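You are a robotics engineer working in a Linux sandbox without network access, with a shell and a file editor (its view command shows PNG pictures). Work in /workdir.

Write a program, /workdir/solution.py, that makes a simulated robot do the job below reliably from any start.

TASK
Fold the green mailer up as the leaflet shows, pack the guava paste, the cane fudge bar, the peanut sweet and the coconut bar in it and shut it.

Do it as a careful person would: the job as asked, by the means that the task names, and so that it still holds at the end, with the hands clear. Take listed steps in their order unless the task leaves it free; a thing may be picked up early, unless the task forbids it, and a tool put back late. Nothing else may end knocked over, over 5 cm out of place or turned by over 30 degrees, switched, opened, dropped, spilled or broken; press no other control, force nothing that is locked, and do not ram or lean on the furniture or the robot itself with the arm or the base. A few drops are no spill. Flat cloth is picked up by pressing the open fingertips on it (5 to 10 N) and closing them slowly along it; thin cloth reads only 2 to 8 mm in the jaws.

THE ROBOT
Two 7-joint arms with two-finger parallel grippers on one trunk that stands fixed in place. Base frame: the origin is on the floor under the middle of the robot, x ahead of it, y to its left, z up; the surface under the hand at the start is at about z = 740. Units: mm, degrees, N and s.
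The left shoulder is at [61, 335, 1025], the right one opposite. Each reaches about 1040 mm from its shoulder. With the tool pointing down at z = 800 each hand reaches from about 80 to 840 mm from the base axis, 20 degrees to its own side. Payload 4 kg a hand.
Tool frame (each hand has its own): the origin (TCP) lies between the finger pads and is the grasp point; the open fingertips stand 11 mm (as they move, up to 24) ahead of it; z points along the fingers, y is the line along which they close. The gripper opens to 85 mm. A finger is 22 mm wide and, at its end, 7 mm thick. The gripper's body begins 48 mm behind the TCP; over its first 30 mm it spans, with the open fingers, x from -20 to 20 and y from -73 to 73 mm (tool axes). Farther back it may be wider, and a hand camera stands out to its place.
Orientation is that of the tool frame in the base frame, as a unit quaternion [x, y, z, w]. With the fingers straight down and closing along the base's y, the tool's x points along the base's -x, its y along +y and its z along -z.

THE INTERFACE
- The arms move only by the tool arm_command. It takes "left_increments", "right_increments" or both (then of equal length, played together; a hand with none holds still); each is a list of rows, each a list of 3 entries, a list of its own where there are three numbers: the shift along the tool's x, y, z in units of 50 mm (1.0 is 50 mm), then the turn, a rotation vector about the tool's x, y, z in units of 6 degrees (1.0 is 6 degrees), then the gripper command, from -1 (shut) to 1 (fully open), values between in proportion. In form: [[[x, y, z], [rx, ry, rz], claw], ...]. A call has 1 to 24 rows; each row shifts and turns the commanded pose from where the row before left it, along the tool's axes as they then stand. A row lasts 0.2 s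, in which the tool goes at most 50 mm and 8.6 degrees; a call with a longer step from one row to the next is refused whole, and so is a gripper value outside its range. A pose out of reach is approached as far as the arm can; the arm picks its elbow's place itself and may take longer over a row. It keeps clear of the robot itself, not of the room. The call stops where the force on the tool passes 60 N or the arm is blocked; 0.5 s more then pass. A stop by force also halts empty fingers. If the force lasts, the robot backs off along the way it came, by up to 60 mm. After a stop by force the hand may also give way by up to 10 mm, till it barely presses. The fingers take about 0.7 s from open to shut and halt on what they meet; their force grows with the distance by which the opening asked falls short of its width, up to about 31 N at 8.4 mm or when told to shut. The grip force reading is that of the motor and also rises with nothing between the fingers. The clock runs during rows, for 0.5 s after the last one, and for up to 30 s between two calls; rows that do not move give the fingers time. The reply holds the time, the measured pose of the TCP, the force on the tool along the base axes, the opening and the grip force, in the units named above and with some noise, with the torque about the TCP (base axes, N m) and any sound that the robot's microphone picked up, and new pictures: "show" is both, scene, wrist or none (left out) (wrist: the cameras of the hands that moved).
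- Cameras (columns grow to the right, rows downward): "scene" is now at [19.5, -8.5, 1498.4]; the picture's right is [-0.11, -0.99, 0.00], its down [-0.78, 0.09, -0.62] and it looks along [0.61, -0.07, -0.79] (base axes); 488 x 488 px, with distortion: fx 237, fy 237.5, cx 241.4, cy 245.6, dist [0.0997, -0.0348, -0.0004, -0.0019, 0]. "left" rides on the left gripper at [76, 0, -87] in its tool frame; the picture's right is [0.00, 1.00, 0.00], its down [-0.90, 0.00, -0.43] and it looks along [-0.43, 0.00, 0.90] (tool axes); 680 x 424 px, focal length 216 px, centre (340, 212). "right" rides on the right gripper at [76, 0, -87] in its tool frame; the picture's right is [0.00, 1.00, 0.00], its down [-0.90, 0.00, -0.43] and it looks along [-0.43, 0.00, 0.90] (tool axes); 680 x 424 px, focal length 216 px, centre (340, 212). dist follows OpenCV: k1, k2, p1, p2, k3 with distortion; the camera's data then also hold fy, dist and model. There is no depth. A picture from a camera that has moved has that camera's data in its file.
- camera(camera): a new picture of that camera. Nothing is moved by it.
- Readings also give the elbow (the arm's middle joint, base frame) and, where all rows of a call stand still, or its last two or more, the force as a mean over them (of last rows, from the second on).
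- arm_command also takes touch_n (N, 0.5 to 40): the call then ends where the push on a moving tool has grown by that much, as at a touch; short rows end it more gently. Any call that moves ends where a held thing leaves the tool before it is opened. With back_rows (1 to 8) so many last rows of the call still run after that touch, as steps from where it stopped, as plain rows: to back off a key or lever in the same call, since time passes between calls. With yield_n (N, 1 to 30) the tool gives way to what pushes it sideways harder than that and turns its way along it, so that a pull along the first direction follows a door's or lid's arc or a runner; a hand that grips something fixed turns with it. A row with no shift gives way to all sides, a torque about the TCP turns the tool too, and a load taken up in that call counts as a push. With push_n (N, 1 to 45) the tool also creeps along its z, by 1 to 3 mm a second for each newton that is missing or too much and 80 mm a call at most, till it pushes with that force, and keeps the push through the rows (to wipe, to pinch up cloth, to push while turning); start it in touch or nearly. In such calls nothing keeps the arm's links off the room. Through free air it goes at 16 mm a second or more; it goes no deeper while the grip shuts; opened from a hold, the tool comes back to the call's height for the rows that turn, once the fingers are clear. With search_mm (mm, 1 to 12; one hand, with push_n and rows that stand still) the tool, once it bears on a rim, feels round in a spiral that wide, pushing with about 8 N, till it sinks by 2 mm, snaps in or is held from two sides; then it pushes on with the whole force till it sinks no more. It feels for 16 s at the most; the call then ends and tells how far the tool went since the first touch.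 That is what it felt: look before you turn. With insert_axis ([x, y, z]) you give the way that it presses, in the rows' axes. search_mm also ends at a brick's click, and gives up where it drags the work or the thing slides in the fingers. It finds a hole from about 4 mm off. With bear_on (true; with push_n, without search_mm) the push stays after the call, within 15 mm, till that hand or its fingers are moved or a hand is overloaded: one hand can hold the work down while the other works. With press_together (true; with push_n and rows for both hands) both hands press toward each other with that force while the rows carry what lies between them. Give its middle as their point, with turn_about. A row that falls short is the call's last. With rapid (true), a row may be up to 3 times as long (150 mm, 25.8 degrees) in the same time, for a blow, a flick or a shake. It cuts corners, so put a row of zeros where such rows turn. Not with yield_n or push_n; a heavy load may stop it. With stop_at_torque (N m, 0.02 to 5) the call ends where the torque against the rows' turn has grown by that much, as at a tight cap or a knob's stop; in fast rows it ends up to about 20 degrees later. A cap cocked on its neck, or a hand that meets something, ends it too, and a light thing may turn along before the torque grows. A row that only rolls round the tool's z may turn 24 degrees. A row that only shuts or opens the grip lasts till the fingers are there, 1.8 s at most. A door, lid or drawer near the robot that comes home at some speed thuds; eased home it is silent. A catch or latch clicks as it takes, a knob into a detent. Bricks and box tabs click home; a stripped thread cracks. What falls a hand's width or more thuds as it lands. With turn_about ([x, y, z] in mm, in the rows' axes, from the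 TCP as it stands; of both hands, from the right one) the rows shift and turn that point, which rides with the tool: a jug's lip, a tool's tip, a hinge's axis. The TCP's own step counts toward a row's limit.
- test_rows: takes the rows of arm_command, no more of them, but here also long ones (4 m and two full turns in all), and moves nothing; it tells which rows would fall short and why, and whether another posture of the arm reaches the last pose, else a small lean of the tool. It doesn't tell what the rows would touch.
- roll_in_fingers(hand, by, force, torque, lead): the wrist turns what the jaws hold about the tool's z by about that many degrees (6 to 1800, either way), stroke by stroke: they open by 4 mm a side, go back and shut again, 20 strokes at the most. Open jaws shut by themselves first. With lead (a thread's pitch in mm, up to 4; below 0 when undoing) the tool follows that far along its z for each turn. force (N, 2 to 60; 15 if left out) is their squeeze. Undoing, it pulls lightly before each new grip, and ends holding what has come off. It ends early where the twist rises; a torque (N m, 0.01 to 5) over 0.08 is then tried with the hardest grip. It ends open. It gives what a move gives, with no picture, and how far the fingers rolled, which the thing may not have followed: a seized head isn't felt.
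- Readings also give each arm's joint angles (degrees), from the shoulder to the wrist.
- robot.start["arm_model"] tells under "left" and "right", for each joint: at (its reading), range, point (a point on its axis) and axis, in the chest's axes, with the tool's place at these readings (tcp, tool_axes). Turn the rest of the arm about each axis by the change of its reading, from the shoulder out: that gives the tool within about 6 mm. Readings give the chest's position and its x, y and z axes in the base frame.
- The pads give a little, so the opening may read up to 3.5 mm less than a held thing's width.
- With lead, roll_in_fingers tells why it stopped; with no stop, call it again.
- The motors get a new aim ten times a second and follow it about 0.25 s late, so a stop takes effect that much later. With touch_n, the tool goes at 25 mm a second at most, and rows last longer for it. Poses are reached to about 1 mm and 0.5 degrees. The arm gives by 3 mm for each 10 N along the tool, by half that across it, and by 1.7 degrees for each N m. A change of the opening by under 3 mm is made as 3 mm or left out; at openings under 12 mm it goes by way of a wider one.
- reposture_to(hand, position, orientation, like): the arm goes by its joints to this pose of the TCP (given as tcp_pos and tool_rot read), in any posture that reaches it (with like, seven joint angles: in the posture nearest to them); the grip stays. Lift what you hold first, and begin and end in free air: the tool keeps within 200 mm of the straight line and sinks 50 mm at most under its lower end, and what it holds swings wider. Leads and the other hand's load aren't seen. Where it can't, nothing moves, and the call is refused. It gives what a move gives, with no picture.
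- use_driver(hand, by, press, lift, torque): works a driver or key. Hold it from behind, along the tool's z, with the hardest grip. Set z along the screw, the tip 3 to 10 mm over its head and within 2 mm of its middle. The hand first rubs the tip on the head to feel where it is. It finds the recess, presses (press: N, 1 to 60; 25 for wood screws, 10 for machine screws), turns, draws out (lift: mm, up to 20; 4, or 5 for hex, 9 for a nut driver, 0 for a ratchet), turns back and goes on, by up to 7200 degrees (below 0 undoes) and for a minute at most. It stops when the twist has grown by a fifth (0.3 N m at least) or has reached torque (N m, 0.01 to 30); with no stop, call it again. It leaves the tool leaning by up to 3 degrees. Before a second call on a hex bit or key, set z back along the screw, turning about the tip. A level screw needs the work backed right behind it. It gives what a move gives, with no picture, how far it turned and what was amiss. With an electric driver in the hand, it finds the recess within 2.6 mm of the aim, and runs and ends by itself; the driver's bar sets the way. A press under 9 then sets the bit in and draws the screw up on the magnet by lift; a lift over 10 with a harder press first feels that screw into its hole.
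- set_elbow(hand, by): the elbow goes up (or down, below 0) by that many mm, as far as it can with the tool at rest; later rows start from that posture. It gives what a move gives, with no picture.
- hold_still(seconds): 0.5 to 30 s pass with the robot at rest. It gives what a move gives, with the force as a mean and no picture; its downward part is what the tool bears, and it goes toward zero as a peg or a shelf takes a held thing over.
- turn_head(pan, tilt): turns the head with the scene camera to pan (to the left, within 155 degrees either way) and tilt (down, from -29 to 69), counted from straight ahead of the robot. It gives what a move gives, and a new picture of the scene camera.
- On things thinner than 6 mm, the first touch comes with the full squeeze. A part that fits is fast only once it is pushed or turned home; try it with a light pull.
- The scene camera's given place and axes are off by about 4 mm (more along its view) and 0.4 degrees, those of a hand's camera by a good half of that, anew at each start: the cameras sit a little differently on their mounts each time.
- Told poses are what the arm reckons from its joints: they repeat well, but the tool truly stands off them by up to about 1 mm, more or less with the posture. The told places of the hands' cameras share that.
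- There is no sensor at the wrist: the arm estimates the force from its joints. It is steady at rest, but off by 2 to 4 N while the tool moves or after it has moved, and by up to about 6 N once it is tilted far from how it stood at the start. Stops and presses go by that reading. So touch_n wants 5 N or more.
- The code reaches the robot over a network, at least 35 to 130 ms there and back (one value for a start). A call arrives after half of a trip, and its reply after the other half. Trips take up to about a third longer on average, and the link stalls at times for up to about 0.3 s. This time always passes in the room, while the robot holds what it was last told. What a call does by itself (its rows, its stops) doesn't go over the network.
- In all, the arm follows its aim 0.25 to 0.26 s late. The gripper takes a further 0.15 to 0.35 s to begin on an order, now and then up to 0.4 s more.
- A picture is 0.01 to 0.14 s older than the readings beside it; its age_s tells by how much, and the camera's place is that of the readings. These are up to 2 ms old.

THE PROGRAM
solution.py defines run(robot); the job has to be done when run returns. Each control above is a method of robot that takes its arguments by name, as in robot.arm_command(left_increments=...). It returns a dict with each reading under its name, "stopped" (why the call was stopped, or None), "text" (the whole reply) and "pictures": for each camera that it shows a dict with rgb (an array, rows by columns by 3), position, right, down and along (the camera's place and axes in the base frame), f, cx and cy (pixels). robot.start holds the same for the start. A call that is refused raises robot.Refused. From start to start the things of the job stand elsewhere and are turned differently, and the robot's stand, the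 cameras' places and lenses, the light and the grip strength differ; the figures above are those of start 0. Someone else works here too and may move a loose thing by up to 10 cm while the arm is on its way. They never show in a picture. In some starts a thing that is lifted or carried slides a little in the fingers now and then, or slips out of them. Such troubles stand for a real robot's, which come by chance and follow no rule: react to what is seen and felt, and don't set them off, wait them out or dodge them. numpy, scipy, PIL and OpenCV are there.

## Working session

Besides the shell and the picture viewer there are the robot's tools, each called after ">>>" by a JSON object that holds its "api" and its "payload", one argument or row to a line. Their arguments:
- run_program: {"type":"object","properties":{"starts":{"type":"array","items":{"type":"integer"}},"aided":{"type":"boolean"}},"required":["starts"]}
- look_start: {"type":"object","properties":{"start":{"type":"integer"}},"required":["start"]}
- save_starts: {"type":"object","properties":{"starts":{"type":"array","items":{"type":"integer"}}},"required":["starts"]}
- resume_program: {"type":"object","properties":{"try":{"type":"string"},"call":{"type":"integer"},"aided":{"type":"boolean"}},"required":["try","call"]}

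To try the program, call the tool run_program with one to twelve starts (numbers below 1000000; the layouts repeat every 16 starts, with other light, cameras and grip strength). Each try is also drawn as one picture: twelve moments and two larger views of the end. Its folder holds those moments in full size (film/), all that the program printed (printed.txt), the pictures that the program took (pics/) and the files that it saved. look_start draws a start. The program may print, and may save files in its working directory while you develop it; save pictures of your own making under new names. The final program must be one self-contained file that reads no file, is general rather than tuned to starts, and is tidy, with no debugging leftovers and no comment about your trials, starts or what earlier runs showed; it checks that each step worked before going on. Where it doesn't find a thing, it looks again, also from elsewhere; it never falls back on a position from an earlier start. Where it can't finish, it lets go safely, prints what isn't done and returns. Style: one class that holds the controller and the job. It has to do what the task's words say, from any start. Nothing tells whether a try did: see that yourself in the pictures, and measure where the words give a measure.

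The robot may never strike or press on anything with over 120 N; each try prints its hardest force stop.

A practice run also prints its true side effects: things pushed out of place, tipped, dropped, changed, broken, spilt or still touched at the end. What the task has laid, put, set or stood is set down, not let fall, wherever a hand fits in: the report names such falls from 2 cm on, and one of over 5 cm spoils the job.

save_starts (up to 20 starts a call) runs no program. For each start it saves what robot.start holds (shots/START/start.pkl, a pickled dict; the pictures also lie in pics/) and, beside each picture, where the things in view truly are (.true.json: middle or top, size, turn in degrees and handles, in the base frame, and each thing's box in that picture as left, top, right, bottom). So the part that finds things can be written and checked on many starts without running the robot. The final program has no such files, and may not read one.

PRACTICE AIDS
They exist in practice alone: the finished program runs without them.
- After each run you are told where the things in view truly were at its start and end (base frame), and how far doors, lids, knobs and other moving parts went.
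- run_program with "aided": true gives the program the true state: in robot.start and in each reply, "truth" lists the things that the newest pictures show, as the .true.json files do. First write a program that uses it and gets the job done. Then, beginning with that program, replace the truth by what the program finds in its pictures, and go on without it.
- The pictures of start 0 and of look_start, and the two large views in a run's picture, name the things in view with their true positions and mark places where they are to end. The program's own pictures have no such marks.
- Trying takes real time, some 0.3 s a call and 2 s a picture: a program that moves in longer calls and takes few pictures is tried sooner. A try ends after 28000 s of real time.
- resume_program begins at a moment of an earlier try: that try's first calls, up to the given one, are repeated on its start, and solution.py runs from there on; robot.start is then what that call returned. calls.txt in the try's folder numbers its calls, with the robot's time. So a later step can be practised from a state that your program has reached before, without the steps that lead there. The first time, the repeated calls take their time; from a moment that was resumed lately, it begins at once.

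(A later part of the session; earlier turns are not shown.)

>>> {"api": "run_program", "payload": {
  "starts": [18,19,28,29,31,22,23,25,74],
  "aided": true
}}

```text
start 18: the program ran to its end; ended at 678 s after 372 calls; force stops 0; side effects: none; picture: runs/026_start18/film.png
truly, at the start (base frame, mm): green mailer middle [568.0, 10.0, 741.0], turned -103.0 degrees; guava paste middle [513.0, 286.0, 750.0], turned 119.0 degrees; green mailer inside top [572.0, 9.0, 743.0], turned -103.0 degrees; cane fudge bar middle [716.0, 413.0, 750.0], turned -156.0 degrees; peanut sweet middle [746.0, -202.0, 749.0], turned -146.0 degrees; coconut bar middle [655.0, -416.0, 749.0], turned -84.0 degrees; green mailer left front ear middle [515.0, 139.0, 741.0], turned to -0.0 degrees (shut 90.0, open 0.0); green mailer right front ear middle [463.0, -82.0, 741.0], turned to -0.0 degrees (shut 90.0, open 0.0); green mailer right inner wall middle [526.0, -172.0, 741.0], turned to 0.0 degrees (shut 90.0, open 0.0); green mailer right wall top middle [533.0, -141.0, 741.0], turned to 0.0 degrees (shut 90.0, open 0.0); green mailer right outer wall middle [541.0, -109.0, 741.0], turned to -0.0 degrees (shut 90.0, open 0.0); green mailer front wall middle [488.0, 29.0, 741.0], turned to 0.0 degrees (shut 90.0, open 0.0); green mailer left outer wall middle [596.0, 130.0, 741.0], turned to -0.0 degrees (shut 90.0, open 0.0); green mailer left wall top middle [603.0, 161.0, 741.0], turned to 0.0 degrees (shut 90.0, open 0.0); green mailer left inner wall middle [611.0, 192.0, 741.0], turned to 0.0 degrees (shut 90.0, open 0.0); green mailer right back ear middle [622.0, -119.0, 741.0], turned to 0.0 degrees (shut 90.0, open 0.0)
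truly, at the end (base frame, mm): green mailer right wall top middle [595.0, -92.0, 800.0], turned to 86.2 degrees (shut 90.0, open 0.0); green mailer left wall top middle [590.0, 88.0, 800.0], turned to 88.3 degrees (shut 90.0, open 0.0); green mailer right outer wall middle [596.0, -95.0, 771.0], turned to 89.5 degrees (shut 90.0, open 0.0); green mailer left outer wall middle [590.0, 92.0, 771.0], turned to 89.5 degrees (shut 90.0, open 0.0); green mailer right lid wing middle [596.0, -84.0, 776.0], turned to 88.9 degrees (shut 90.0, open 0.0); green mailer left lid wing middle [591.0, 81.0, 776.0], turned to 88.9 degrees (shut 90.0, open 0.0); green mailer right inner wall middle [595.0, -88.0, 771.0], turned to 93.1 degrees (shut 90.0, open 0.0); green mailer left inner wall middle [590.0, 85.0, 771.0], turned to 91.0 degrees (shut 90.0, open 0.0); green mailer lid middle [593.0, -2.0, 797.0], turned to 91.4 degrees (shut 90.0, open 0.0); green mailer back wall middle [646.0, 0.0, 771.0], turned to 91.1 degrees (shut 90.0, open 0.0); green mailer tuck flap middle [541.0, -3.0, 769.0], turned to 88.1 degrees (shut 90.0, open 0.0); green mailer front wall middle [538.0, -3.0, 770.0], turned to 89.3 degrees (shut 90.0, open 0.0); leaflet middle [957.0, 20.0, 873.0], turned -93.0 degrees
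truly, parts that move: green mailer left front ear turns from 90 (shut) to 0 (open) degrees: -0 at the start, -27.8 to 170.9 on the way, 89.5 at the end; green mailer right front ear turns from 90 (shut) to 0 (open) degrees: -0 at the start, -27.8 to 171 on the way, 89.5 at the end; green mailer right inner wall turns from 90 (shut) to 0 (open) degrees: 0 at the start, 0 to 106.3 on the way, 93.1 at the end; green mailer right wall top turns from 90 (shut) to 0 (open) degrees: 0 at the start, 0 to 99.2 on the way, 86.2 at the end; green mailer right outer wall turns from 90 (shut) to 0 (open) degrees: -0 at the start, -0 to 90.5 on the way, 89.5 at the end; green mailer front wall turns from 90 (shut) to 0 (open) degrees: 0 at the start, -2.9 to 146.3 on the way, 89.3 at the end; green mailer left outer wall turns from 90 (shut) to 0 (open) degrees: -0 at the start, -0 to 90.5 on the way, 89.5 at the end; green mailer left wall top turns from 90 (shut) to 0 (open) degrees: 0 at the start, 0 to 97.3 on the way, 88.3 at the end
The mailer is folded, packed and shut.

start 19: the program ran to its end; ended at 894 s after 494 calls; force stops 0; side effects: none; picture: runs/026_start19/film.png
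truly, at the start (base frame, mm): green mailer middle [543.0, -52.0, 741.0], turned -80.0 degrees; guava paste middle [770.0, 221.0, 750.0], turned -34.0 degrees; green mailer inside top [547.0, -51.0, 743.0], turned -80.0 degrees; cane fudge bar middle [482.0, 336.0, 750.0], turned -71.0 degrees; peanut sweet middle [728.0, -284.0, 749.0], turned -154.0 degrees; coconut bar middle [591.0, -328.0, 749.0], turned -46.0 degrees; green mailer left inner wall middle [510.0, 132.0, 741.0], turned to 0.0 degrees (shut 90.0, open 0.0); green mailer left wall top middle [516.0, 101.0, 741.0], turned to 0.0 degrees (shut 90.0, open 0.0); green mailer left front ear middle [442.0, 46.0, 741.0], turned to -0.0 degrees (shut 90.0, open 0.0); green mailer right front ear middle [483.0, -178.0, 741.0], turned to -0.0 degrees (shut 90.0, open 0.0); green mailer left outer wall middle [521.0, 69.0, 741.0], turned to -0.0 degrees (shut 90.0, open 0.0); green mailer right inner wall middle [576.0, -236.0, 741.0], turned to 0.0 degrees (shut 90.0, open 0.0); green mailer right wall top middle [570.0, -204.0, 741.0], turned to 0.0 degrees (shut 90.0, open 0.0); green mailer right outer wall middle [565.0, -173.0, 741.0], turned to -0.0 degrees (shut 90.0, open 0.0); green mailer left back ear middle [603.0, 74.0, 741.0], turned to 0.0 degrees (shut 90.0, open 0.0); green mailer front wall middle [461.0, -67.0, 741.0], turned to 0.0 degrees (shut 90.0, open 0.0)
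truly, at the end (base frame, mm): green mailer right wall top middle [599.0, -91.0, 800.0], turned to 87.3 degrees (shut 90.0, open 0.0); green mailer left wall top middle [593.0, 90.0, 800.0], turned to 88.4 degrees (shut 90.0, open 0.0); green mailer right outer wall middle [599.0, -94.0, 771.0], turned to 89.5 degrees (shut 90.0, open 0.0); green mailer left outer wall middle [593.0, 93.0, 771.0], turned to 89.5 degrees (shut 90.0, open 0.0); green mailer right lid wing middle [599.0, -83.0, 776.0], turned to 88.9 degrees (shut 90.0, open 0.0); green mailer left lid wing middle [594.0, 82.0, 776.0], turned to 88.9 degrees (shut 90.0, open 0.0); green mailer right inner wall middle [599.0, -87.0, 771.0], turned to 91.9 degrees (shut 90.0, open 0.0); green mailer left inner wall middle [593.0, 86.0, 771.0], turned to 90.9 degrees (shut 90.0, open 0.0); green mailer lid middle [596.0, 0.0, 797.0], turned to 91.5 degrees (shut 90.0, open 0.0); green mailer back wall middle [649.0, 1.0, 771.0], turned to 91.0 degrees (shut 90.0, open 0.0); green mailer tuck flap middle [544.0, -2.0, 769.0], turned to 88.0 degrees (shut 90.0, open 0.0); green mailer front wall middle [541.0, -2.0, 770.0], turned to 89.3 degrees (shut 90.0, open 0.0); leaflet middle [965.0, 36.0, 873.0], turned -91.0 degrees
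truly, parts that move: green mailer left inner wall turns from 90 (shut) to 0 (open) degrees: 0 at the start, 0 to 108 on the way, 90.9 at the end; green mailer left wall top turns from 90 (shut) to 0 (open) degrees: 0 at the start, 0 to 97.5 on the way, 88.4 at the end; green mailer left front ear turns from 90 (shut) to 0 (open) degrees: -0 at the start, -26.4 to 171 on the way, 89.5 at the end; green mailer right front ear turns from 90 (shut) to 0 (open) degrees: -0 at the start, -26.4 to 170.5 on the way, 89.5 at the end; green mailer left outer wall turns from 90 (shut) to 0 (open) degrees: -0 at the start, -0 to 90.5 on the way, 89.5 at the end; green mailer right inner wall turns from 90 (shut) to 0 (open) degrees: 0 at the start, 0 to 104.4 on the way, 91.9 at the end; green mailer right wall top turns from 90 (shut) to 0 (open) degrees: 0 at the start, 0 to 99.1 on the way, 87.3 at the end; green mailer right outer wall turns from 90 (shut) to 0 (open) degrees: -0 at the start, -0 to 90.4 on the way, 89.5 at the end
The mailer is folded, packed and shut.

start 28: the program ran to its end; ended at 731 s after 448 calls; force stops 0; side effects: none; picture: runs/026_start28/film.png
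truly, at the start (base frame, mm): green mailer middle [676.0, -17.0, 741.0], turned 64.0 degrees; guava paste middle [493.0, 349.0, 750.0], turned -164.0 degrees; green mailer inside top [672.0, -15.0, 743.0], turned 64.0 degrees; cane fudge bar middle [612.0, 362.0, 750.0], turned -180.0 degrees; peanut sweet middle [726.0, -359.0, 749.0], turned -144.0 degrees; coconut bar middle [580.0, -304.0, 749.0], turned 105.0 degrees; green mailer left lid wing middle [482.0, -38.0, 741.0], turned to 0.0 degrees (shut 90.0, open 0.0); green mailer left back ear middle [553.0, -84.0, 741.0], turned to 0.0 degrees (shut 90.0, open 0.0); green mailer left inner wall middle [594.0, -185.0, 741.0], turned to 0.0 degrees (shut 90.0, open 0.0); green mailer left wall top middle [608.0, -157.0, 741.0], turned to 0.0 degrees (shut 90.0, open 0.0); green mailer tuck flap middle [458.0, 88.0, 741.0], turned to -0.0 degrees (shut 90.0, open 0.0); green mailer left outer wall middle [622.0, -127.0, 741.0], turned to -0.0 degrees (shut 90.0, open 0.0); green mailer right lid wing middle [572.0, 148.0, 741.0], turned to 0.0 degrees (shut 90.0, open 0.0); green mailer lid middle [528.0, 54.0, 741.0], turned to -0.0 degrees (shut 90.0, open 0.0); green mailer back wall middle [601.0, 19.0, 741.0], turned to -0.0 degrees (shut 90.0, open 0.0); green mailer left front ear middle [700.0, -155.0, 741.0], turned to -0.0 degrees (shut 90.0, open 0.0)
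truly, at the end (base frame, mm): green mailer left wall top middle [590.0, 92.0, 800.0], turned to 87.2 degrees (shut 90.0, open 0.0); green mailer right wall top middle [595.0, -88.0, 800.0], turned to 90.3 degrees (shut 90.0, open 0.0); green mailer left outer wall middle [590.0, 96.0, 771.0], turned to 89.5 degrees (shut 90.0, open 0.0); green mailer right outer wall middle [595.0, -91.0, 771.0], turned to 89.5 degrees (shut 90.0, open 0.0); green mailer left lid wing middle [591.0, 85.0, 776.0], turned to 88.9 degrees (shut 90.0, open 0.0); green mailer right lid wing middle [596.0, -80.0, 776.0], turned to 88.9 degrees (shut 90.0, open 0.0); green mailer left inner wall middle [590.0, 89.0, 771.0], turned to 92.0 degrees (shut 90.0, open 0.0); green mailer right inner wall middle [595.0, -84.0, 771.0], turned to 89.0 degrees (shut 90.0, open 0.0); green mailer lid middle [593.0, 2.0, 797.0], turned to 91.4 degrees (shut 90.0, open 0.0); green mailer back wall middle [646.0, 4.0, 771.0], turned to 91.1 degrees (shut 90.0, open 0.0); green mailer tuck flap middle [541.0, 1.0, 769.0], turned to 88.1 degrees (shut 90.0, open 0.0); green mailer front wall middle [538.0, 1.0, 770.0], turned to 89.3 degrees (shut 90.0, open 0.0); leaflet middle [959.0, 84.0, 873.0], turned -91.0 degrees
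truly, parts that move: green mailer left lid wing turns from 90 (shut) to 0 (open) degrees: 0 at the start, -0.4 to 93 on the way, 88.9 at the end; green mailer left back ear turns from 90 (shut) to 0 (open) degrees: 0 at the start, -27.9 to 170 on the way, 89.5 at the end; green mailer left inner wall turns from 90 (shut) to 0 (open) degrees: 0 at the start, 0 to 108.7 on the way, 92 at the end; green mailer left wall top turns from 90 (shut) to 0 (open) degrees: 0 at the start, 0 to 96.8 on the way, 87.2 at the end; green mailer tuck flap turns from 90 (shut) to 0 (open) degrees: -0 at the start, -0 to 112.9 on the way, 88.1 at the end; green mailer left outer wall turns from 90 (shut) to 0 (open) degrees: -0 at the start, -0 to 90.5 on the way, 89.5 at the end; green mailer right lid wing turns from 90 (shut) to 0 (open) degrees: 0 at the start, 0 to 92 on the way, 88.9 at the end; green mailer lid turns from 90 (shut) to 0 (open) degrees: -0 at the start, -10.6 to 91.4 on the way, 91.4 at the end
The mailer is folded, packed and shut.

start 29: the program ran to its end; ended at 684 s after 408 calls; force stops 0; side effects: none; picture: runs/026_start29/film.png
truly, at the start (base frame, mm): green mailer middle [543.0, -45.0, 741.0], turned -76.0 degrees; guava paste middle [697.0, 325.0, 750.0], turned 16.0 degrees; green mailer inside top [546.0, -44.0, 743.0], turned -76.0 degrees; cane fudge bar middle [565.0, 278.0, 750.0], turned 42.0 degrees; peanut sweet middle [735.0, -254.0, 749.0], turned 109.0 degrees; coconut bar middle [631.0, -357.0, 749.0], turned 172.0 degrees; green mailer left inner wall middle [498.0, 136.0, 741.0], turned to 0.0 degrees (shut 90.0, open 0.0); green mailer left wall top middle [505.0, 106.0, 741.0], turned to 0.0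 degrees (shut 90.0, open 0.0); green mailer right front ear middle [491.0, -175.0, 741.0], turned to -0.0 degrees (shut 90.0, open 0.0); green mailer right wall top middle [580.0, -195.0, 741.0], turned to 0.0 degrees (shut 90.0, open 0.0); green mailer right inner wall middle [587.0, -226.0, 741.0], turned to 0.0 degrees (shut 90.0, open 0.0); green mailer left outer wall middle [513.0, 74.0, 741.0], turned to -0.0 degrees (shut 90.0, open 0.0); green mailer right outer wall middle [572.0, -164.0, 741.0], turned to -0.0 degrees (shut 90.0, open 0.0); green mailer left back ear middle [594.0, 85.0, 741.0], turned to 0.0 degrees (shut 90.0, open 0.0); green mailer left front ear middle [436.0, 46.0, 741.0], turned to -0.0 degrees (shut 90.0, open 0.0); green mailer front wall middle [462.0, -65.0, 741.0], turned to 0.0 degrees (shut 90.0, open 0.0)
truly, at the end (base frame, mm): green mailer right wall top middle [596.0, -89.0, 799.0], turned to 91.1 degrees (shut 90.0, open 0.0); green mailer left wall top middle [591.0, 91.0, 800.0], turned to 85.2 degrees (shut 90.0, open 0.0); green mailer right outer wall middle [596.0, -93.0, 771.0], turned to 89.5 degrees (shut 90.0, open 0.0); green mailer right lid wing middle [596.0, -82.0, 776.0], turned to 88.9 degrees (shut 90.0, open 0.0); green mailer left outer wall middle [591.0, 94.0, 771.0], turned to 89.5 degrees (shut 90.0, open 0.0); green mailer left lid wing middle [592.0, 83.0, 776.0], turned to 88.9 degrees (shut 90.0, open 0.0); green mailer right inner wall middle [595.0, -86.0, 771.0], turned to 88.2 degrees (shut 90.0, open 0.0); green mailer left inner wall middle [591.0, 87.0, 772.0], turned to 94.1 degrees (shut 90.0, open 0.0); green mailer lid middle [594.0, 1.0, 797.0], turned to 91.5 degrees (shut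 90.0, open 0.0); green mailer back wall middle [647.0, 2.0, 771.0], turned to 91.0 degrees (shut 90.0, open 0.0); green mailer tuck flap middle [542.0, -1.0, 769.0], turned to 88.0 degrees (shut 90.0, open 0.0); green mailer front wall middle [539.0, -1.0, 770.0], turned to 89.3 degrees (shut 90.0, open 0.0); leaflet middle [952.0, -51.0, 873.0], turned -86.0 degrees
truly, parts that move: green mailer left inner wall turns from 90 (shut) to 0 (open) degrees: 0 at the start, 0 to 107.1 on the way, 94.1 at the end; green mailer left wall top turns from 90 (shut) to 0 (open) degrees: 0 at the start, 0 to 98.2 on the way, 85.2 at the end; green mailer right front ear turns from 90 (shut) to 0 (open) degrees: -0 at the start, -27.9 to 172 on the way, 89.5 at the end; green mailer right wall top turns from 90 (shut) to 0 (open) degrees: 0 at the start, 0 to 98.9 on the way, 91.1 at the end; green mailer right inner wall turns from 90 (shut) to 0 (open) degrees: 0 at the start, 0 to 105.4 on the way, 88.2 at the end; green mailer left outer wall turns from 90 (shut) to 0 (open) degrees: -0 at the start, -0 to 90.5 on the way, 89.5 at the end; green mailer right outer wall turns from 90 (shut) to 0 (open) degrees: -0 at the start, -0 to 90.4 on the way, 89.5 at the end; green mailer left back ear turns from 90 (shut) to 0 (open) degrees: 0 at the start, -27.9 to 170 on the way, 89.5 at the end
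The mailer is folded, packed and shut.

start 31: the program ran to its end; ended at 766 s after 457 calls; force stops 0; side effects: none; picture: runs/026_start31/film.png
truly, at the start (base frame, mm): green mailer middle [541.0, 6.0, 741.0], turned -79.0 degrees; guava paste middle [537.0, 399.0, 750.0], turned -30.0 degrees; green mailer inside top [545.0, 7.0, 743.0], turned -79.0 degrees; cane fudge bar middle [763.0, 331.0, 750.0], turned 125.0 degrees; peanut sweet middle [688.0, -266.0, 749.0], turned -7.0 degrees; coconut bar middle [482.0, -349.0, 749.0], turned 2.0 degrees; green mailer left inner wall middle [505.0, 189.0, 741.0], turned to 0.0 degrees (shut 90.0, open 0.0); green mailer left wall top middle [511.0, 158.0, 741.0], turned to 0.0 degrees (shut 90.0, open 0.0); green mailer right inner wall middle [577.0, -177.0, 741.0], turned to 0.0 degrees (shut 90.0, open 0.0); green mailer right front ear middle [483.0, -121.0, 741.0], turned to -0.0 degrees (shut 90.0, open 0.0); green mailer right wall top middle [571.0, -146.0, 741.0], turned to 0.0 degrees (shut 90.0, open 0.0); green mailer left back ear middle [599.0, 133.0, 741.0], turned to 0.0 degrees (shut 90.0, open 0.0); green mailer left outer wall middle [518.0, 126.0, 741.0], turned to -0.0 degrees (shut 90.0, open 0.0); green mailer right outer wall middle [564.0, -114.0, 741.0], turned to -0.0 degrees (shut 90.0, open 0.0); green mailer left lid wing middle [683.0, 139.0, 741.0], turned to 0.0 degrees (shut 90.0, open 0.0); green mailer right back ear middle [643.0, -90.0, 741.0], turned to 0.0 degrees (shut 90.0, open 0.0)
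truly, at the end (base frame, mm): green mailer right wall top middle [596.0, -90.0, 800.0], turned to 84.2 degrees (shut 90.0, open 0.0); green mailer left wall top middle [591.0, 90.0, 800.0], turned to 83.9 degrees (shut 90.0, open 0.0); green mailer right outer wall middle [597.0, -94.0, 771.0], turned to 89.5 degrees (shut 90.0, open 0.0); green mailer right lid wing middle [597.0, -82.0, 776.0], turned to 88.9 degrees (shut 90.0, open 0.0); green mailer left outer wall middle [591.0, 93.0, 771.0], turned to 89.5 degrees (shut 90.0, open 0.0); green mailer right inner wall middle [596.0, -86.0, 772.0], turned to 95.1 degrees (shut 90.0, open 0.0); green mailer left lid wing middle [592.0, 82.0, 776.0], turned to 88.9 degrees (shut 90.0, open 0.0); green mailer left inner wall middle [591.0, 86.0, 772.0], turned to 95.3 degrees (shut 90.0, open 0.0); green mailer lid middle [594.0, 0.0, 797.0], turned to 91.5 degrees (shut 90.0, open 0.0); green mailer back wall middle [647.0, 2.0, 771.0], turned to 91.1 degrees (shut 90.0, open 0.0); green mailer tuck flap middle [542.0, -2.0, 769.0], turned to 88.1 degrees (shut 90.0, open 0.0); green mailer front wall middle [539.0, -2.0, 770.0], turned to 89.3 degrees (shut 90.0, open 0.0); leaflet middle [942.0, 39.0, 873.0], turned -90.0 degrees
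truly, parts that move: green mailer left inner wall turns from 90 (shut) to 0 (open) degrees: 0 at the start, 0 to 108.3 on the way, 95.3 at the end; green mailer left wall top turns from 90 (shut) to 0 (open) degrees: 0 at the start, 0 to 95.8 on the way, 83.9 at the end; green mailer right inner wall turns from 90 (shut) to 0 (open) degrees: 0 at the start, 0 to 108.7 on the way, 95.1 at the end; green mailer right front ear turns from 90 (shut) to 0 (open) degrees: -0 at the start, -26.1 to 170.9 on the way, 89.5 at the end; green mailer right wall top turns from 90 (shut) to 0 (open) degrees: 0 at the start, 0 to 98.4 on the way, 84.2 at the end; green mailer left back ear turns from 90 (shut) to 0 (open) degrees: 0 at the start, -27 to 170.5 on the way, 89.5 at the end; green mailer left outer wall turns from 90 (shut) to 0 (open) degrees: -0 at the start, -0 to 90.5 on the way, 89.5 at the end; green mailer right outer wall turns from 90 (shut) to 0 (open) degrees: -0 at the start, -0 to 90.4 on the way, 89.5 at the end
The mailer is folded, packed and shut.

start 22: the program ran to its end; ended at 733 s after 454 calls; force stops 0; side effects: none; picture: runs/026_start22/film.png
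truly, at the start (base frame, mm): green mailer middle [649.0, -67.0, 741.0], turned 57.0 degrees; guava paste middle [517.0, 295.0, 750.0], turned 157.0 degrees; green mailer inside top [646.0, -64.0, 743.0], turned 57.0 degrees; cane fudge bar middle [653.0, 260.0, 750.0], turned 170.0 degrees; peanut sweet middle [700.0, -321.0, 749.0], turned -152.0 degrees; coconut bar middle [478.0, -285.0, 749.0], turned 4.0 degrees; green mailer left inner wall middle [548.0, -223.0, 741.0], turned to 0.0 degrees (shut 90.0, open 0.0); green mailer left wall top middle [565.0, -197.0, 741.0], turned to 0.0 degrees (shut 90.0, open 0.0); green mailer left outer wall middle [582.0, -169.0, 741.0], turned to -0.0 degrees (shut 90.0, open 0.0); green mailer left back ear middle [519.0, -118.0, 741.0], turned to 0.0 degrees (shut 90.0, open 0.0); green mailer left front ear middle [656.0, -206.0, 741.0], turned to -0.0 degrees (shut 90.0, open 0.0); green mailer left lid wing middle [454.0, -63.0, 741.0], turned to 0.0 degrees (shut 90.0, open 0.0); green mailer right lid wing middle [566.0, 110.0, 741.0], turned to 0.0 degrees (shut 90.0, open 0.0); green mailer tuck flap middle [446.0, 65.0, 741.0], turned to -0.0 degrees (shut 90.0, open 0.0); green mailer lid middle [511.0, 23.0, 741.0], turned to -0.0 degrees (shut 90.0, open 0.0); green mailer right back ear middle [642.0, 73.0, 741.0], turned to 0.0 degrees (shut 90.0, open 0.0)
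truly, at the end (base frame, mm): green mailer left wall top middle [590.0, 92.0, 800.0], turned to 86.4 degrees (shut 90.0, open 0.0); green mailer right wall top middle [596.0, -88.0, 799.0], turned to 91.4 degrees (shut 90.0, open 0.0); green mailer left outer wall middle [590.0, 95.0, 771.0], turned to 89.5 degrees (shut 90.0, open 0.0); green mailer left lid wing middle [591.0, 84.0, 776.0], turned to 88.9 degrees (shut 90.0, open 0.0); green mailer right outer wall middle [596.0, -92.0, 771.0], turned to 89.5 degrees (shut 90.0, open 0.0); green mailer right lid wing middle [597.0, -80.0, 776.0], turned to 88.9 degrees (shut 90.0, open 0.0); green mailer left inner wall middle [590.0, 88.0, 771.0], turned to 92.9 degrees (shut 90.0, open 0.0); green mailer right inner wall middle [596.0, -85.0, 771.0], turned to 87.9 degrees (shut 90.0, open 0.0); green mailer lid middle [594.0, 2.0, 797.0], turned to 91.5 degrees (shut 90.0, open 0.0); green mailer back wall middle [647.0, 4.0, 771.0], turned to 91.1 degrees (shut 90.0, open 0.0); green mailer tuck flap middle [542.0, 0.0, 769.0], turned to 88.1 degrees (shut 90.0, open 0.0); green mailer front wall middle [539.0, 0.0, 770.0], turned to 89.3 degrees (shut 90.0, open 0.0); leaflet middle [953.0, -98.0, 873.0], turned -92.0 degrees
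truly, parts that move: green mailer left inner wall turns from 90 (shut) to 0 (open) degrees: 0 at the start, 0 to 108.7 on the way, 92.9 at the end; green mailer left wall top turns from 90 (shut) to 0 (open) degrees: 0 at the start, 0 to 97.6 on the way, 86.4 at the end; green mailer left outer wall turns from 90 (shut) to 0 (open) degrees: -0 at the start, -0 to 90.6 on the way, 89.5 at the end; green mailer left back ear turns from 90 (shut) to 0 (open) degrees: 0 at the start, -27.9 to 168.8 on the way, 89.5 at the end; green mailer left front ear turns from 90 (shut) to 0 (open) degrees: -0 at the start, -27.5 to 171.9 on the way, 89.5 at the end; green mailer left lid wing turns from 90 (shut) to 0 (open) degrees: 0 at the start, -0.3 to 91.7 on the way, 88.9 at the end; green mailer right lid wing turns from 90 (shut) to 0 (open) degrees: 0 at the start, 0 to 93.4 on the way, 88.9 at the end; green mailer tuck flap turns from 90 (shut) to 0 (open) degrees: -0 at the start, -0 to 112.6 on the way, 88.1 at the end
The mailer is folded, packed and shut.

start 23: the program ran to its end; ended at 654 s after 383 calls; force stops 0; side effects: none; picture: runs/026_start23/film.png
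truly, at the start (base frame, mm): green mailer middle [572.0, -114.0, 741.0], turned -75.0 degrees; guava paste middle [535.0, 185.0, 750.0], turned -59.0 degrees; green mailer inside top [576.0, -113.0, 743.0], turned -75.0 degrees; cane fudge bar middle [714.0, 202.0, 750.0], turned 14.0 degrees; peanut sweet middle [520.0, -349.0, 749.0], turned -44.0 degrees; coconut bar middle [773.0, -356.0, 749.0], turned -69.0 degrees; green mailer left inner wall middle [523.0, 66.0, 741.0], turned to 0.0 degrees (shut 90.0, open 0.0); green mailer right front ear middle [523.0, -245.0, 741.0], turned to -0.0 degrees (shut 90.0, open 0.0); green mailer right inner wall middle [621.0, -294.0, 741.0], turned to 0.0 degrees (shut 90.0, open 0.0); green mailer right wall top middle [613.0, -264.0, 741.0], turned to 0.0 degrees (shut 90.0, open 0.0); green mailer left wall top middle [531.0, 35.0, 741.0], turned to 0.0 degrees (shut 90.0, open 0.0); green mailer right outer wall middle [604.0, -232.0, 741.0], turned to -0.0 degrees (shut 90.0, open 0.0); green mailer left outer wall middle [540.0, 4.0, 741.0], turned to -0.0 degrees (shut 90.0, open 0.0); green mailer left back ear middle [621.0, 17.0, 741.0], turned to 0.0 degrees (shut 90.0, open 0.0); green mailer left front ear middle [463.0, -26.0, 741.0], turned to -0.0 degrees (shut 90.0, open 0.0); green mailer right back ear middle [681.0, -202.0, 741.0], turned to 0.0 degrees (shut 90.0, open 0.0)
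truly, at the end (base frame, mm): green mailer right wall top middle [594.0, -90.0, 800.0], turned to 89.0 degrees (shut 90.0, open 0.0); green mailer left wall top middle [590.0, 91.0, 800.0], turned to 87.9 degrees (shut 90.0, open 0.0); green mailer right outer wall middle [595.0, -93.0, 771.0], turned to 89.5 degrees (shut 90.0, open 0.0); green mailer left outer wall middle [589.0, 94.0, 771.0], turned to 89.5 degrees (shut 90.0, open 0.0); green mailer right lid wing middle [595.0, -82.0, 776.0], turned to 88.9 degrees (shut 90.0, open 0.0); green mailer left lid wing middle [590.0, 83.0, 776.0], turned to 88.9 degrees (shut 90.0, open 0.0); green mailer right inner wall middle [594.0, -86.0, 771.0], turned to 90.3 degrees (shut 90.0, open 0.0); green mailer left inner wall middle [590.0, 87.0, 771.0], turned to 91.4 degrees (shut 90.0, open 0.0); green mailer lid middle [592.0, 1.0, 797.0], turned to 91.4 degrees (shut 90.0, open 0.0); green mailer back wall middle [645.0, 2.0, 771.0], turned to 91.1 degrees (shut 90.0, open 0.0); green mailer tuck flap middle [541.0, -1.0, 769.0], turned to 88.2 degrees (shut 90.0, open 0.0); green mailer front wall middle [538.0, -1.0, 770.0], turned to 89.2 degrees (shut 90.0, open 0.0); leaflet middle [956.0, -212.0, 873.0], turned -93.0 degrees
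truly, parts that move: green mailer left inner wall turns from 90 (shut) to 0 (open) degrees: 0 at the start, 0 to 108.4 on the way, 91.4 at the end; green mailer right front ear turns from 90 (shut) to 0 (open) degrees: -0 at the start, -27.9 to 172 on the way, 89.5 at the end; green mailer right inner wall turns from 90 (shut) to 0 (open) degrees: 0 at the start, 0 to 108.9 on the way, 90.3 at the end; green mailer right wall top turns from 90 (shut) to 0 (open) degrees: 0 at the start, 0 to 98.5 on the way, 89 at the end; green mailer left wall top turns from 90 (shut) to 0 (open) degrees: 0 at the start, 0 to 97.4 on the way, 87.9 at the end; green mailer right outer wall turns from 90 (shut) to 0 (open) degrees: -0 at the start, -0 to 90.4 on the way, 89.5 at the end; green mailer left outer wall turns from 90 (shut) to 0 (open) degrees: -0 at the start, -0 to 90.6 on the way, 89.5 at the end; green mailer left back ear turns from 90 (shut) to 0 (open) degrees: 0 at the start, -27.8 to 169.5 on the way, 89.5 at the end
The mailer is folded, packed and shut.

start 25: the program ran to its end; ended at 646 s after 352 calls; force stops 0; side effects: none; picture: runs/026_start25/film.png
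truly, at the start (base frame, mm): green mailer middle [582.0, 45.0, 741.0], turned -85.0 degrees; guava paste middle [639.0, 301.0, 750.0], turned -105.0 degrees; green mailer inside top [586.0, 46.0, 743.0], turned -85.0 degrees; cane fudge bar middle [461.0, 252.0, 750.0], turned 164.0 degrees; peanut sweet middle [744.0, -169.0, 749.0], turned -25.0 degrees; coconut bar middle [766.0, -373.0, 749.0], turned 6.0 degrees; green mailer left front ear middle [491.0, 152.0, 741.0], turned to -0.0 degrees (shut 90.0, open 0.0); green mailer right inner wall middle [597.0, -141.0, 741.0], turned to 0.0 degrees (shut 90.0, open 0.0); green mailer left wall top middle [570.0, 200.0, 741.0], turned to 0.0 degrees (shut 90.0, open 0.0); green mailer right front ear middle [509.0, -74.0, 741.0], turned to -0.0 degrees (shut 90.0, open 0.0); green mailer left inner wall middle [567.0, 231.0, 741.0], turned to 0.0 degrees (shut 90.0, open 0.0); green mailer left outer wall middle [572.0, 167.0, 741.0], turned to -0.0 degrees (shut 90.0, open 0.0); green mailer right wall top middle [594.0, -109.0, 741.0], turned to 0.0 degrees (shut 90.0, open 0.0); green mailer right outer wall middle [592.0, -77.0, 741.0], turned to -0.0 degrees (shut 90.0, open 0.0); green mailer left back ear middle [654.0, 165.0, 741.0], turned to 0.0 degrees (shut 90.0, open 0.0); green mailer front wall middle [499.0, 39.0, 741.0], turned to 0.0 degrees (shut 90.0, open 0.0)
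truly, at the end (base frame, mm): green mailer right wall top middle [595.0, -91.0, 799.0], turned to 93.0 degrees (shut 90.0, open 0.0); green mailer left wall top middle [590.0, 90.0, 800.0], turned to 90.5 degrees (shut 90.0, open 0.0); green mailer right outer wall middle [595.0, -94.0, 771.0], turned to 89.5 degrees (shut 90.0, open 0.0); green mailer left outer wall middle [589.0, 93.0, 771.0], turned to 89.5 degrees (shut 90.0, open 0.0); green mailer right lid wing middle [596.0, -83.0, 776.0], turned to 88.9 degrees (shut 90.0, open 0.0); green mailer left lid wing middle [591.0, 82.0, 776.0], turned to 88.9 degrees (shut 90.0, open 0.0); green mailer right inner wall middle [595.0, -87.0, 771.0], turned to 86.3 degrees (shut 90.0, open 0.0); green mailer left inner wall middle [590.0, 86.0, 771.0], turned to 88.8 degrees (shut 90.0, open 0.0); green mailer lid middle [593.0, -1.0, 797.0], turned to 91.5 degrees (shut 90.0, open 0.0); green mailer back wall middle [646.0, 1.0, 771.0], turned to 91.0 degrees (shut 90.0, open 0.0); green mailer tuck flap middle [541.0, -2.0, 769.0], turned to 88.1 degrees (shut 90.0, open 0.0); green mailer front wall middle [538.0, -2.0, 770.0], turned to 89.3 degrees (shut 90.0, open 0.0); leaflet middle [951.0, -74.0, 873.0], turned -88.0 degrees
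truly, parts that move: green mailer left front ear turns from 90 (shut) to 0 (open) degrees: -0 at the start, -26 to 171.2 on the way, 89.5 at the end; green mailer right inner wall turns from 90 (shut) to 0 (open) degrees: 0 at the start, 0 to 105.7 on the way, 86.3 at the end; green mailer left wall top turns from 90 (shut) to 0 (open) degrees: 0 at the start, 0 to 95.5 on the way, 90.5 at the end; green mailer right front ear turns from 90 (shut) to 0 (open) degrees: -0 at the start, -26 to 171.9 on the way, 89.5 at the end; green mailer left inner wall turns from 90 (shut) to 0 (open) degrees: 0 at the start, 0 to 109.2 on the way, 88.8 at the end; green mailer left outer wall turns from 90 (shut) to 0 (open) degrees: -0 at the start, -0 to 90.5 on the way, 89.5 at the end; green mailer right wall top turns from 90 (shut) to 0 (open) degrees: 0 at the start, 0 to 98.8 on the way, 93 at the end; green mailer right outer wall turns from 90 (shut) to 0 (open) degrees: -0 at the start, -0 to 90.4 on the way, 89.5 at the end
The mailer is folded, packed and shut.

start 74: the program ran to its end; ended at 357 s after 201 calls; force stops 2, the hardest at 91 N; side effects: none; picture: runs/026_start74/film.png
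truly, at the start (base frame, mm): green mailer middle [569.0, -45.0, 741.0], turned -87.0 degrees; guava paste middle [524.0, 336.0, 750.0], turned -89.0 degrees; green mailer inside top [573.0, -44.0, 743.0], turned -87.0 degrees; cane fudge bar middle [772.0, 323.0, 750.0], turned -90.0 degrees; peanut sweet middle [505.0, -361.0, 749.0], turned 149.0 degrees; coconut bar middle [772.0, -266.0, 749.0], turned 136.0 degrees; green mailer right front ear middle [494.0, -163.0, 741.0], turned to -0.0 degrees (shut 90.0, open 0.0); green mailer left front ear middle [482.0, 64.0, 741.0], turned to -0.0 degrees (shut 90.0, open 0.0); green mailer front wall middle [487.0, -49.0, 741.0], turned to 0.0 degrees (shut 90.0, open 0.0); green mailer left inner wall middle [559.0, 142.0, 741.0], turned to 0.0 degrees (shut 90.0, open 0.0); green mailer left wall top middle [561.0, 110.0, 741.0], turned to 0.0 degrees (shut 90.0, open 0.0); green mailer right outer wall middle [576.0, -167.0, 741.0], turned to -0.0 degrees (shut 90.0, open 0.0); green mailer right wall top middle [578.0, -199.0, 741.0], turned to 0.0 degrees (shut 90.0, open 0.0); green mailer left outer wall middle [563.0, 78.0, 741.0], turned to -0.0 degrees (shut 90.0, open 0.0); green mailer right inner wall middle [580.0, -231.0, 741.0], turned to 0.0 degrees (shut 90.0, open 0.0); green mailer right back ear middle [657.0, -154.0, 741.0], turned to 0.0 degrees (shut 90.0, open 0.0)
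truly, at the end (base frame, mm): green mailer middle [435.0, -2.0, 741.0], turned -93.0 degrees; guava paste middle [524.0, 336.0, 750.0], turned -89.0 degrees; green mailer inside top [439.0, -3.0, 743.0], turned -93.0 degrees; cane fudge bar middle [710.0, 320.0, 750.0], turned -90.0 degrees; peanut sweet middle [505.0, -361.0, 749.0], turned 149.0 degrees; coconut bar middle [772.0, -266.0, 749.0], turned 136.0 degrees; green mailer right lid wing middle [492.0, -109.0, 852.0], turned to 8.0 degrees (shut 90.0, open 0.0); green mailer left lid wing middle [505.0, 97.0, 852.0], turned to 0.9 degrees (shut 90.0, open 0.0); green mailer left inner wall middle [441.0, 117.0, 804.0], turned to 68.3 degrees (shut 90.0, open 0.0); green mailer tuck flap middle [508.0, -6.0, 929.0], turned to -0.0 degrees (shut 90.0, open 0.0); green mailer left wall top middle [442.0, 137.0, 782.0], turned to 28.9 degrees (shut 90.0, open 0.0); green mailer right inner wall middle [425.0, -189.0, 742.0], turned to -0.0 degrees (shut 90.0, open 0.0); green mailer right wall top middle [427.0, -157.0, 742.0], turned to 0.1 degrees (shut 90.0, open 0.0); green mailer right back ear middle [463.0, -93.0, 771.0], turned to 91.4 degrees (shut 90.0, open 0.0); green mailer left outer wall middle [441.0, 113.0, 760.0], turned to 39.5 degrees (shut 90.0, open 0.0); green mailer left back ear middle [473.0, 86.0, 771.0], turned to 90.0 degrees (shut 90.0, open 0.0)
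truly, parts that move: green mailer right front ear turns from 90 (shut) to 0 (open) degrees: -0 at the start, -25.1 to 172 on the way, 90.1 at the end; green mailer left front ear turns from 90 (shut) to 0 (open) degrees: -0 at the start, -25.1 to 170.8 on the way, 87.7 at the end; green mailer front wall turns from 90 (shut) to 0 (open) degrees: 0 at the start, -2.7 to 145.3 on the way, 74.8 at the end; green mailer left inner wall turns from 90 (shut) to 0 (open) degrees: 0 at the start, 0 to 123.5 on the way, 68.3 at the end; green mailer left wall top turns from 90 (shut) to 0 (open) degrees: 0 at the start, 0 to 59 on the way, 28.9 at the end; green mailer right outer wall turns from 90 (shut) to 0 (open) degrees: -0 at the start, -0 to 0.1 on the way, 0 at the end; green mailer right wall top turns from 90 (shut) to 0 (open) degrees: 0 at the start, 0 to 0.1 on the way, 0.1 at the end; green mailer left outer wall turns from 90 (shut) to 0 (open) degrees: -0 at the start, -0 to 91.4 on the way, 39.5 at the end
Trouble in rolling the left side in: the side wall's tabs do not click home
Trouble in rolling the left side in: stopped in row 8 (left hand): the force on the tool passed its limit at 91 N (the readings are from after the stop); the commanded pose is now the measured one
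Trouble in rolling the left side in: stopped in row 9 (left hand): the force on the tool passed its limit at 69 N (the readings are from after the stop); the commanded pose is now the measured one
Not done: rolling the left side in; rolling the right side in; moving the box back from the edge; packing the sweets; shutting the lid
```

```bash
cd /workdir && awk '/== step 6/{p=1} p' runs/026_start74/log.txt | cut -c1-220 | head -110
```

```text
== step 6 squaring the walls call 123 t=230.2
[square:998] 233.6
[square:999] 235.3
[square:1000] 239.1
[square:1001] 240.9 L e=-4,5,1 F=-2,9,-2
[square:1002] 242.4 L e=-3,0,1 F=-1,2,-2
[square:1004] 245.1
  look square#15 461.2,3.5,-91.4 err -0.8,-0.5,-0.4 gw 0.82,0.003
== step 7 sliding the box out call 131 t=245.1
[overhang:1016] 246.6
[press:875] 247.7
[press:876] 248.7 L e=-1,1,8 F=-4,-3,16
[drag:826] 249.8 R e=-1,12,15 F=2,8,27 L e=-2,9,8 F=-2,8,16
[drag:831] 250.6 R e=-1,12,15 F=1,10,26 L e=-3,9,8 F=-4,9,16
[drag:832] 251.3 R e=-0,0,15 F=6,-4,30 L e=-0,0,8 F=-2,-4,19
[overhang:1019] 252.5
[overhang:1020] 253.9
  look overhang#16 433.7,0.6,-90.7 err -1.3,-0.4,-0.7 gw 0.81,0.003
[hold:885] 255.0
[press:875] 255.9
[press:876] 257.1 R e=1,-0,15 F=7,-7,32
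== step 8 rolling the left side in call 144 t=257.1
[side_wall:1047] 259.5
[side_wall:1048] 263.4
[side_wall:1050] 265.0
[side_wall:1051] 267.6 L e=0,1,3 F=-2,1,4 w=49.2/1N
[side_wall:1053] 269.8 L e=1,2,7 F=-1,-0,13 w=44.0/8N
[side_wall:1054] 271.5 L e=2,2,15 F=-3,-6,32 w=34.4/27N
[side_wall:1055] 272.9 L e=2,3,16 F=-1,-5,28 w=22.8/14N
[side_wall:1056] 275.0 L e=0,3,11 F=-4,-2,23 w=9.2/35N
[side_wall:1064] 278.0 L e=1,4,12 F=1,1,3
[side_wall:1065] 279.1
[seat:1070] 280.6
[seat:1072] 282.6 L e=1,2,14 F=-1,-3,31
[seat:1073] 283.5
[seat:1072] 286.0 L e=0,3,14 F=-2,-3,30
[seat:1073] 286.7
[seat:1072] 289.7 L e=-0,-1,4 F=0,-7,11
[seat:1073] 290.5
!! Trouble in rolling the left side in: the side wall's tabs do not click home
   TRUE green[438.0, 1.0, 741.0]-92.0 guava[524.0, 336.0, 750.0]-89.0 cane [710.0, 320.0, 750.0]-90.0 peanu[505.0, -361.0, 749.0]149.0 cocon[772.0, -266.0, 749.0]136.0 Linn=70 Lwin=1 Rbacear=91 back=85 Rfroear=92 front=7
[withdraw:195] 292.3 R e=0,0,0 F=4,-4,30
[withdraw:197] 293.8 R e=0,-2,-14 F=2,-0,-2
[go_home:187] 296.2 R e=-1,-2,-12 F=1,0,0
[left_side:1091] 321.3
  look left_side#17 432.9,-2.8,-93.0 err -1.1,0.2,0.0 Lout=90/39 Ltop=90/29 Linn=90/68 gw 0.93,0.006
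[hold:885] 322.5
[press:875] 324.5
[press:876] 325.7 R e=-0,1,15 F=8,-5,35
    >> stops so far: 1, the hardest at 91 N
    >> stopped in row 8 (left hand): the force on the tool passed its limit at 91 N (the readings are from after the stop); the commanded pose is now the measured one
[side_wall:1047] 328.0
!! Trouble in rolling the left side in: stopped in row 8 (left hand): the force on the tool passed its limit at 91 N (the readings are from after the stop); the commanded pose is now the measured one
   TRUE green[435.0, -2.0, 741.0]-93.0 guava[524.0, 336.0, 750.0]-89.0 cane [710.0, 320.0, 750.0]-90.0 peanu[505.0, -361.0, 749.0]149.0 cocon[772.0, -266.0, 749.0]136.0 Rbacear=91 back=84 Rfroear=90 front=75 Rout=0 lid=-
    >> stops so far: 1, the hardest at 91 N
[withdraw:195] 329.9 R e=-0,0,0 F=4,-2,7
    >> stops so far: 1, the hardest at 91 N
[withdraw:197] 331.4
    >> stops so far: 1, the hardest at 91 N
[go_home:187] 333.9 L e=1,3,-1 F=-0,2,-1
    >> stops so far: 1, the hardest at 91 N
    >> stops so far: 1, the hardest at 91 N
    >> stops so far: 1, the hardest at 91 N
[left_side:1091] 339.7
  look left_side#18 433.4,-2.8,-93.0 err -1.6,-0.8,0.0 Lout=90/40 Ltop=90/29 Linn=90/68 gw 0.93,0.006
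    >> stops so far: 1, the hardest at 91 N
[hold:885] 340.9
    >> stops so far: 1, the hardest at 91 N
[press:875] 342.9
    >> stops so far: 1, the hardest at 91 N
[press:876] 344.3 R e=0,0,15 F=9,-4,37
    >> stops so far: 2, the hardest at 91 N
    >> stopped in row 9 (left hand): the force on the tool passed its limit at 69 N (the readings are from after the stop); the commanded pose is now the measured one
[side_wall:1047] 346.8 L e=0,0,0 F=-5,-0,6
!! Trouble in rolling the left side in: stopped in row 9 (left hand): the force on the tool passed its limit at 69 N (the readings are from after the stop); the commanded pose is now the measured one
   TRUE green[435.0, -2.0, 741.0]-93.0 guava[524.0, 336.0, 750.0]-89.0 cane [710.0, 320.0, 750.0]-90.0 peanu[505.0, -361.0, 749.0]149.0 cocon[772.0, -266.0, 749.0]136.0 Rbacear=91 back=84 Rfroear=90 front=75 Rout=0 lid=-
    >> stops so far: 2, the hardest at 91 N
[withdraw:195] 348.6 L e=0,0,0 F=-4,0,6
    >> stops so far: 2, the hardest at 91 N
[withdraw:197] 350.9
    >> stops so far: 2, the hardest at 91 N
[go_home:187] 353.3
    >> stops so far: 2, the hardest at 91 N
    >> stops so far: 2, the hardest at 91 N
!! Not done: rolling the left side in; rolling the right side in; moving the box back from the edge; packing the sweets; shutting the lid
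```

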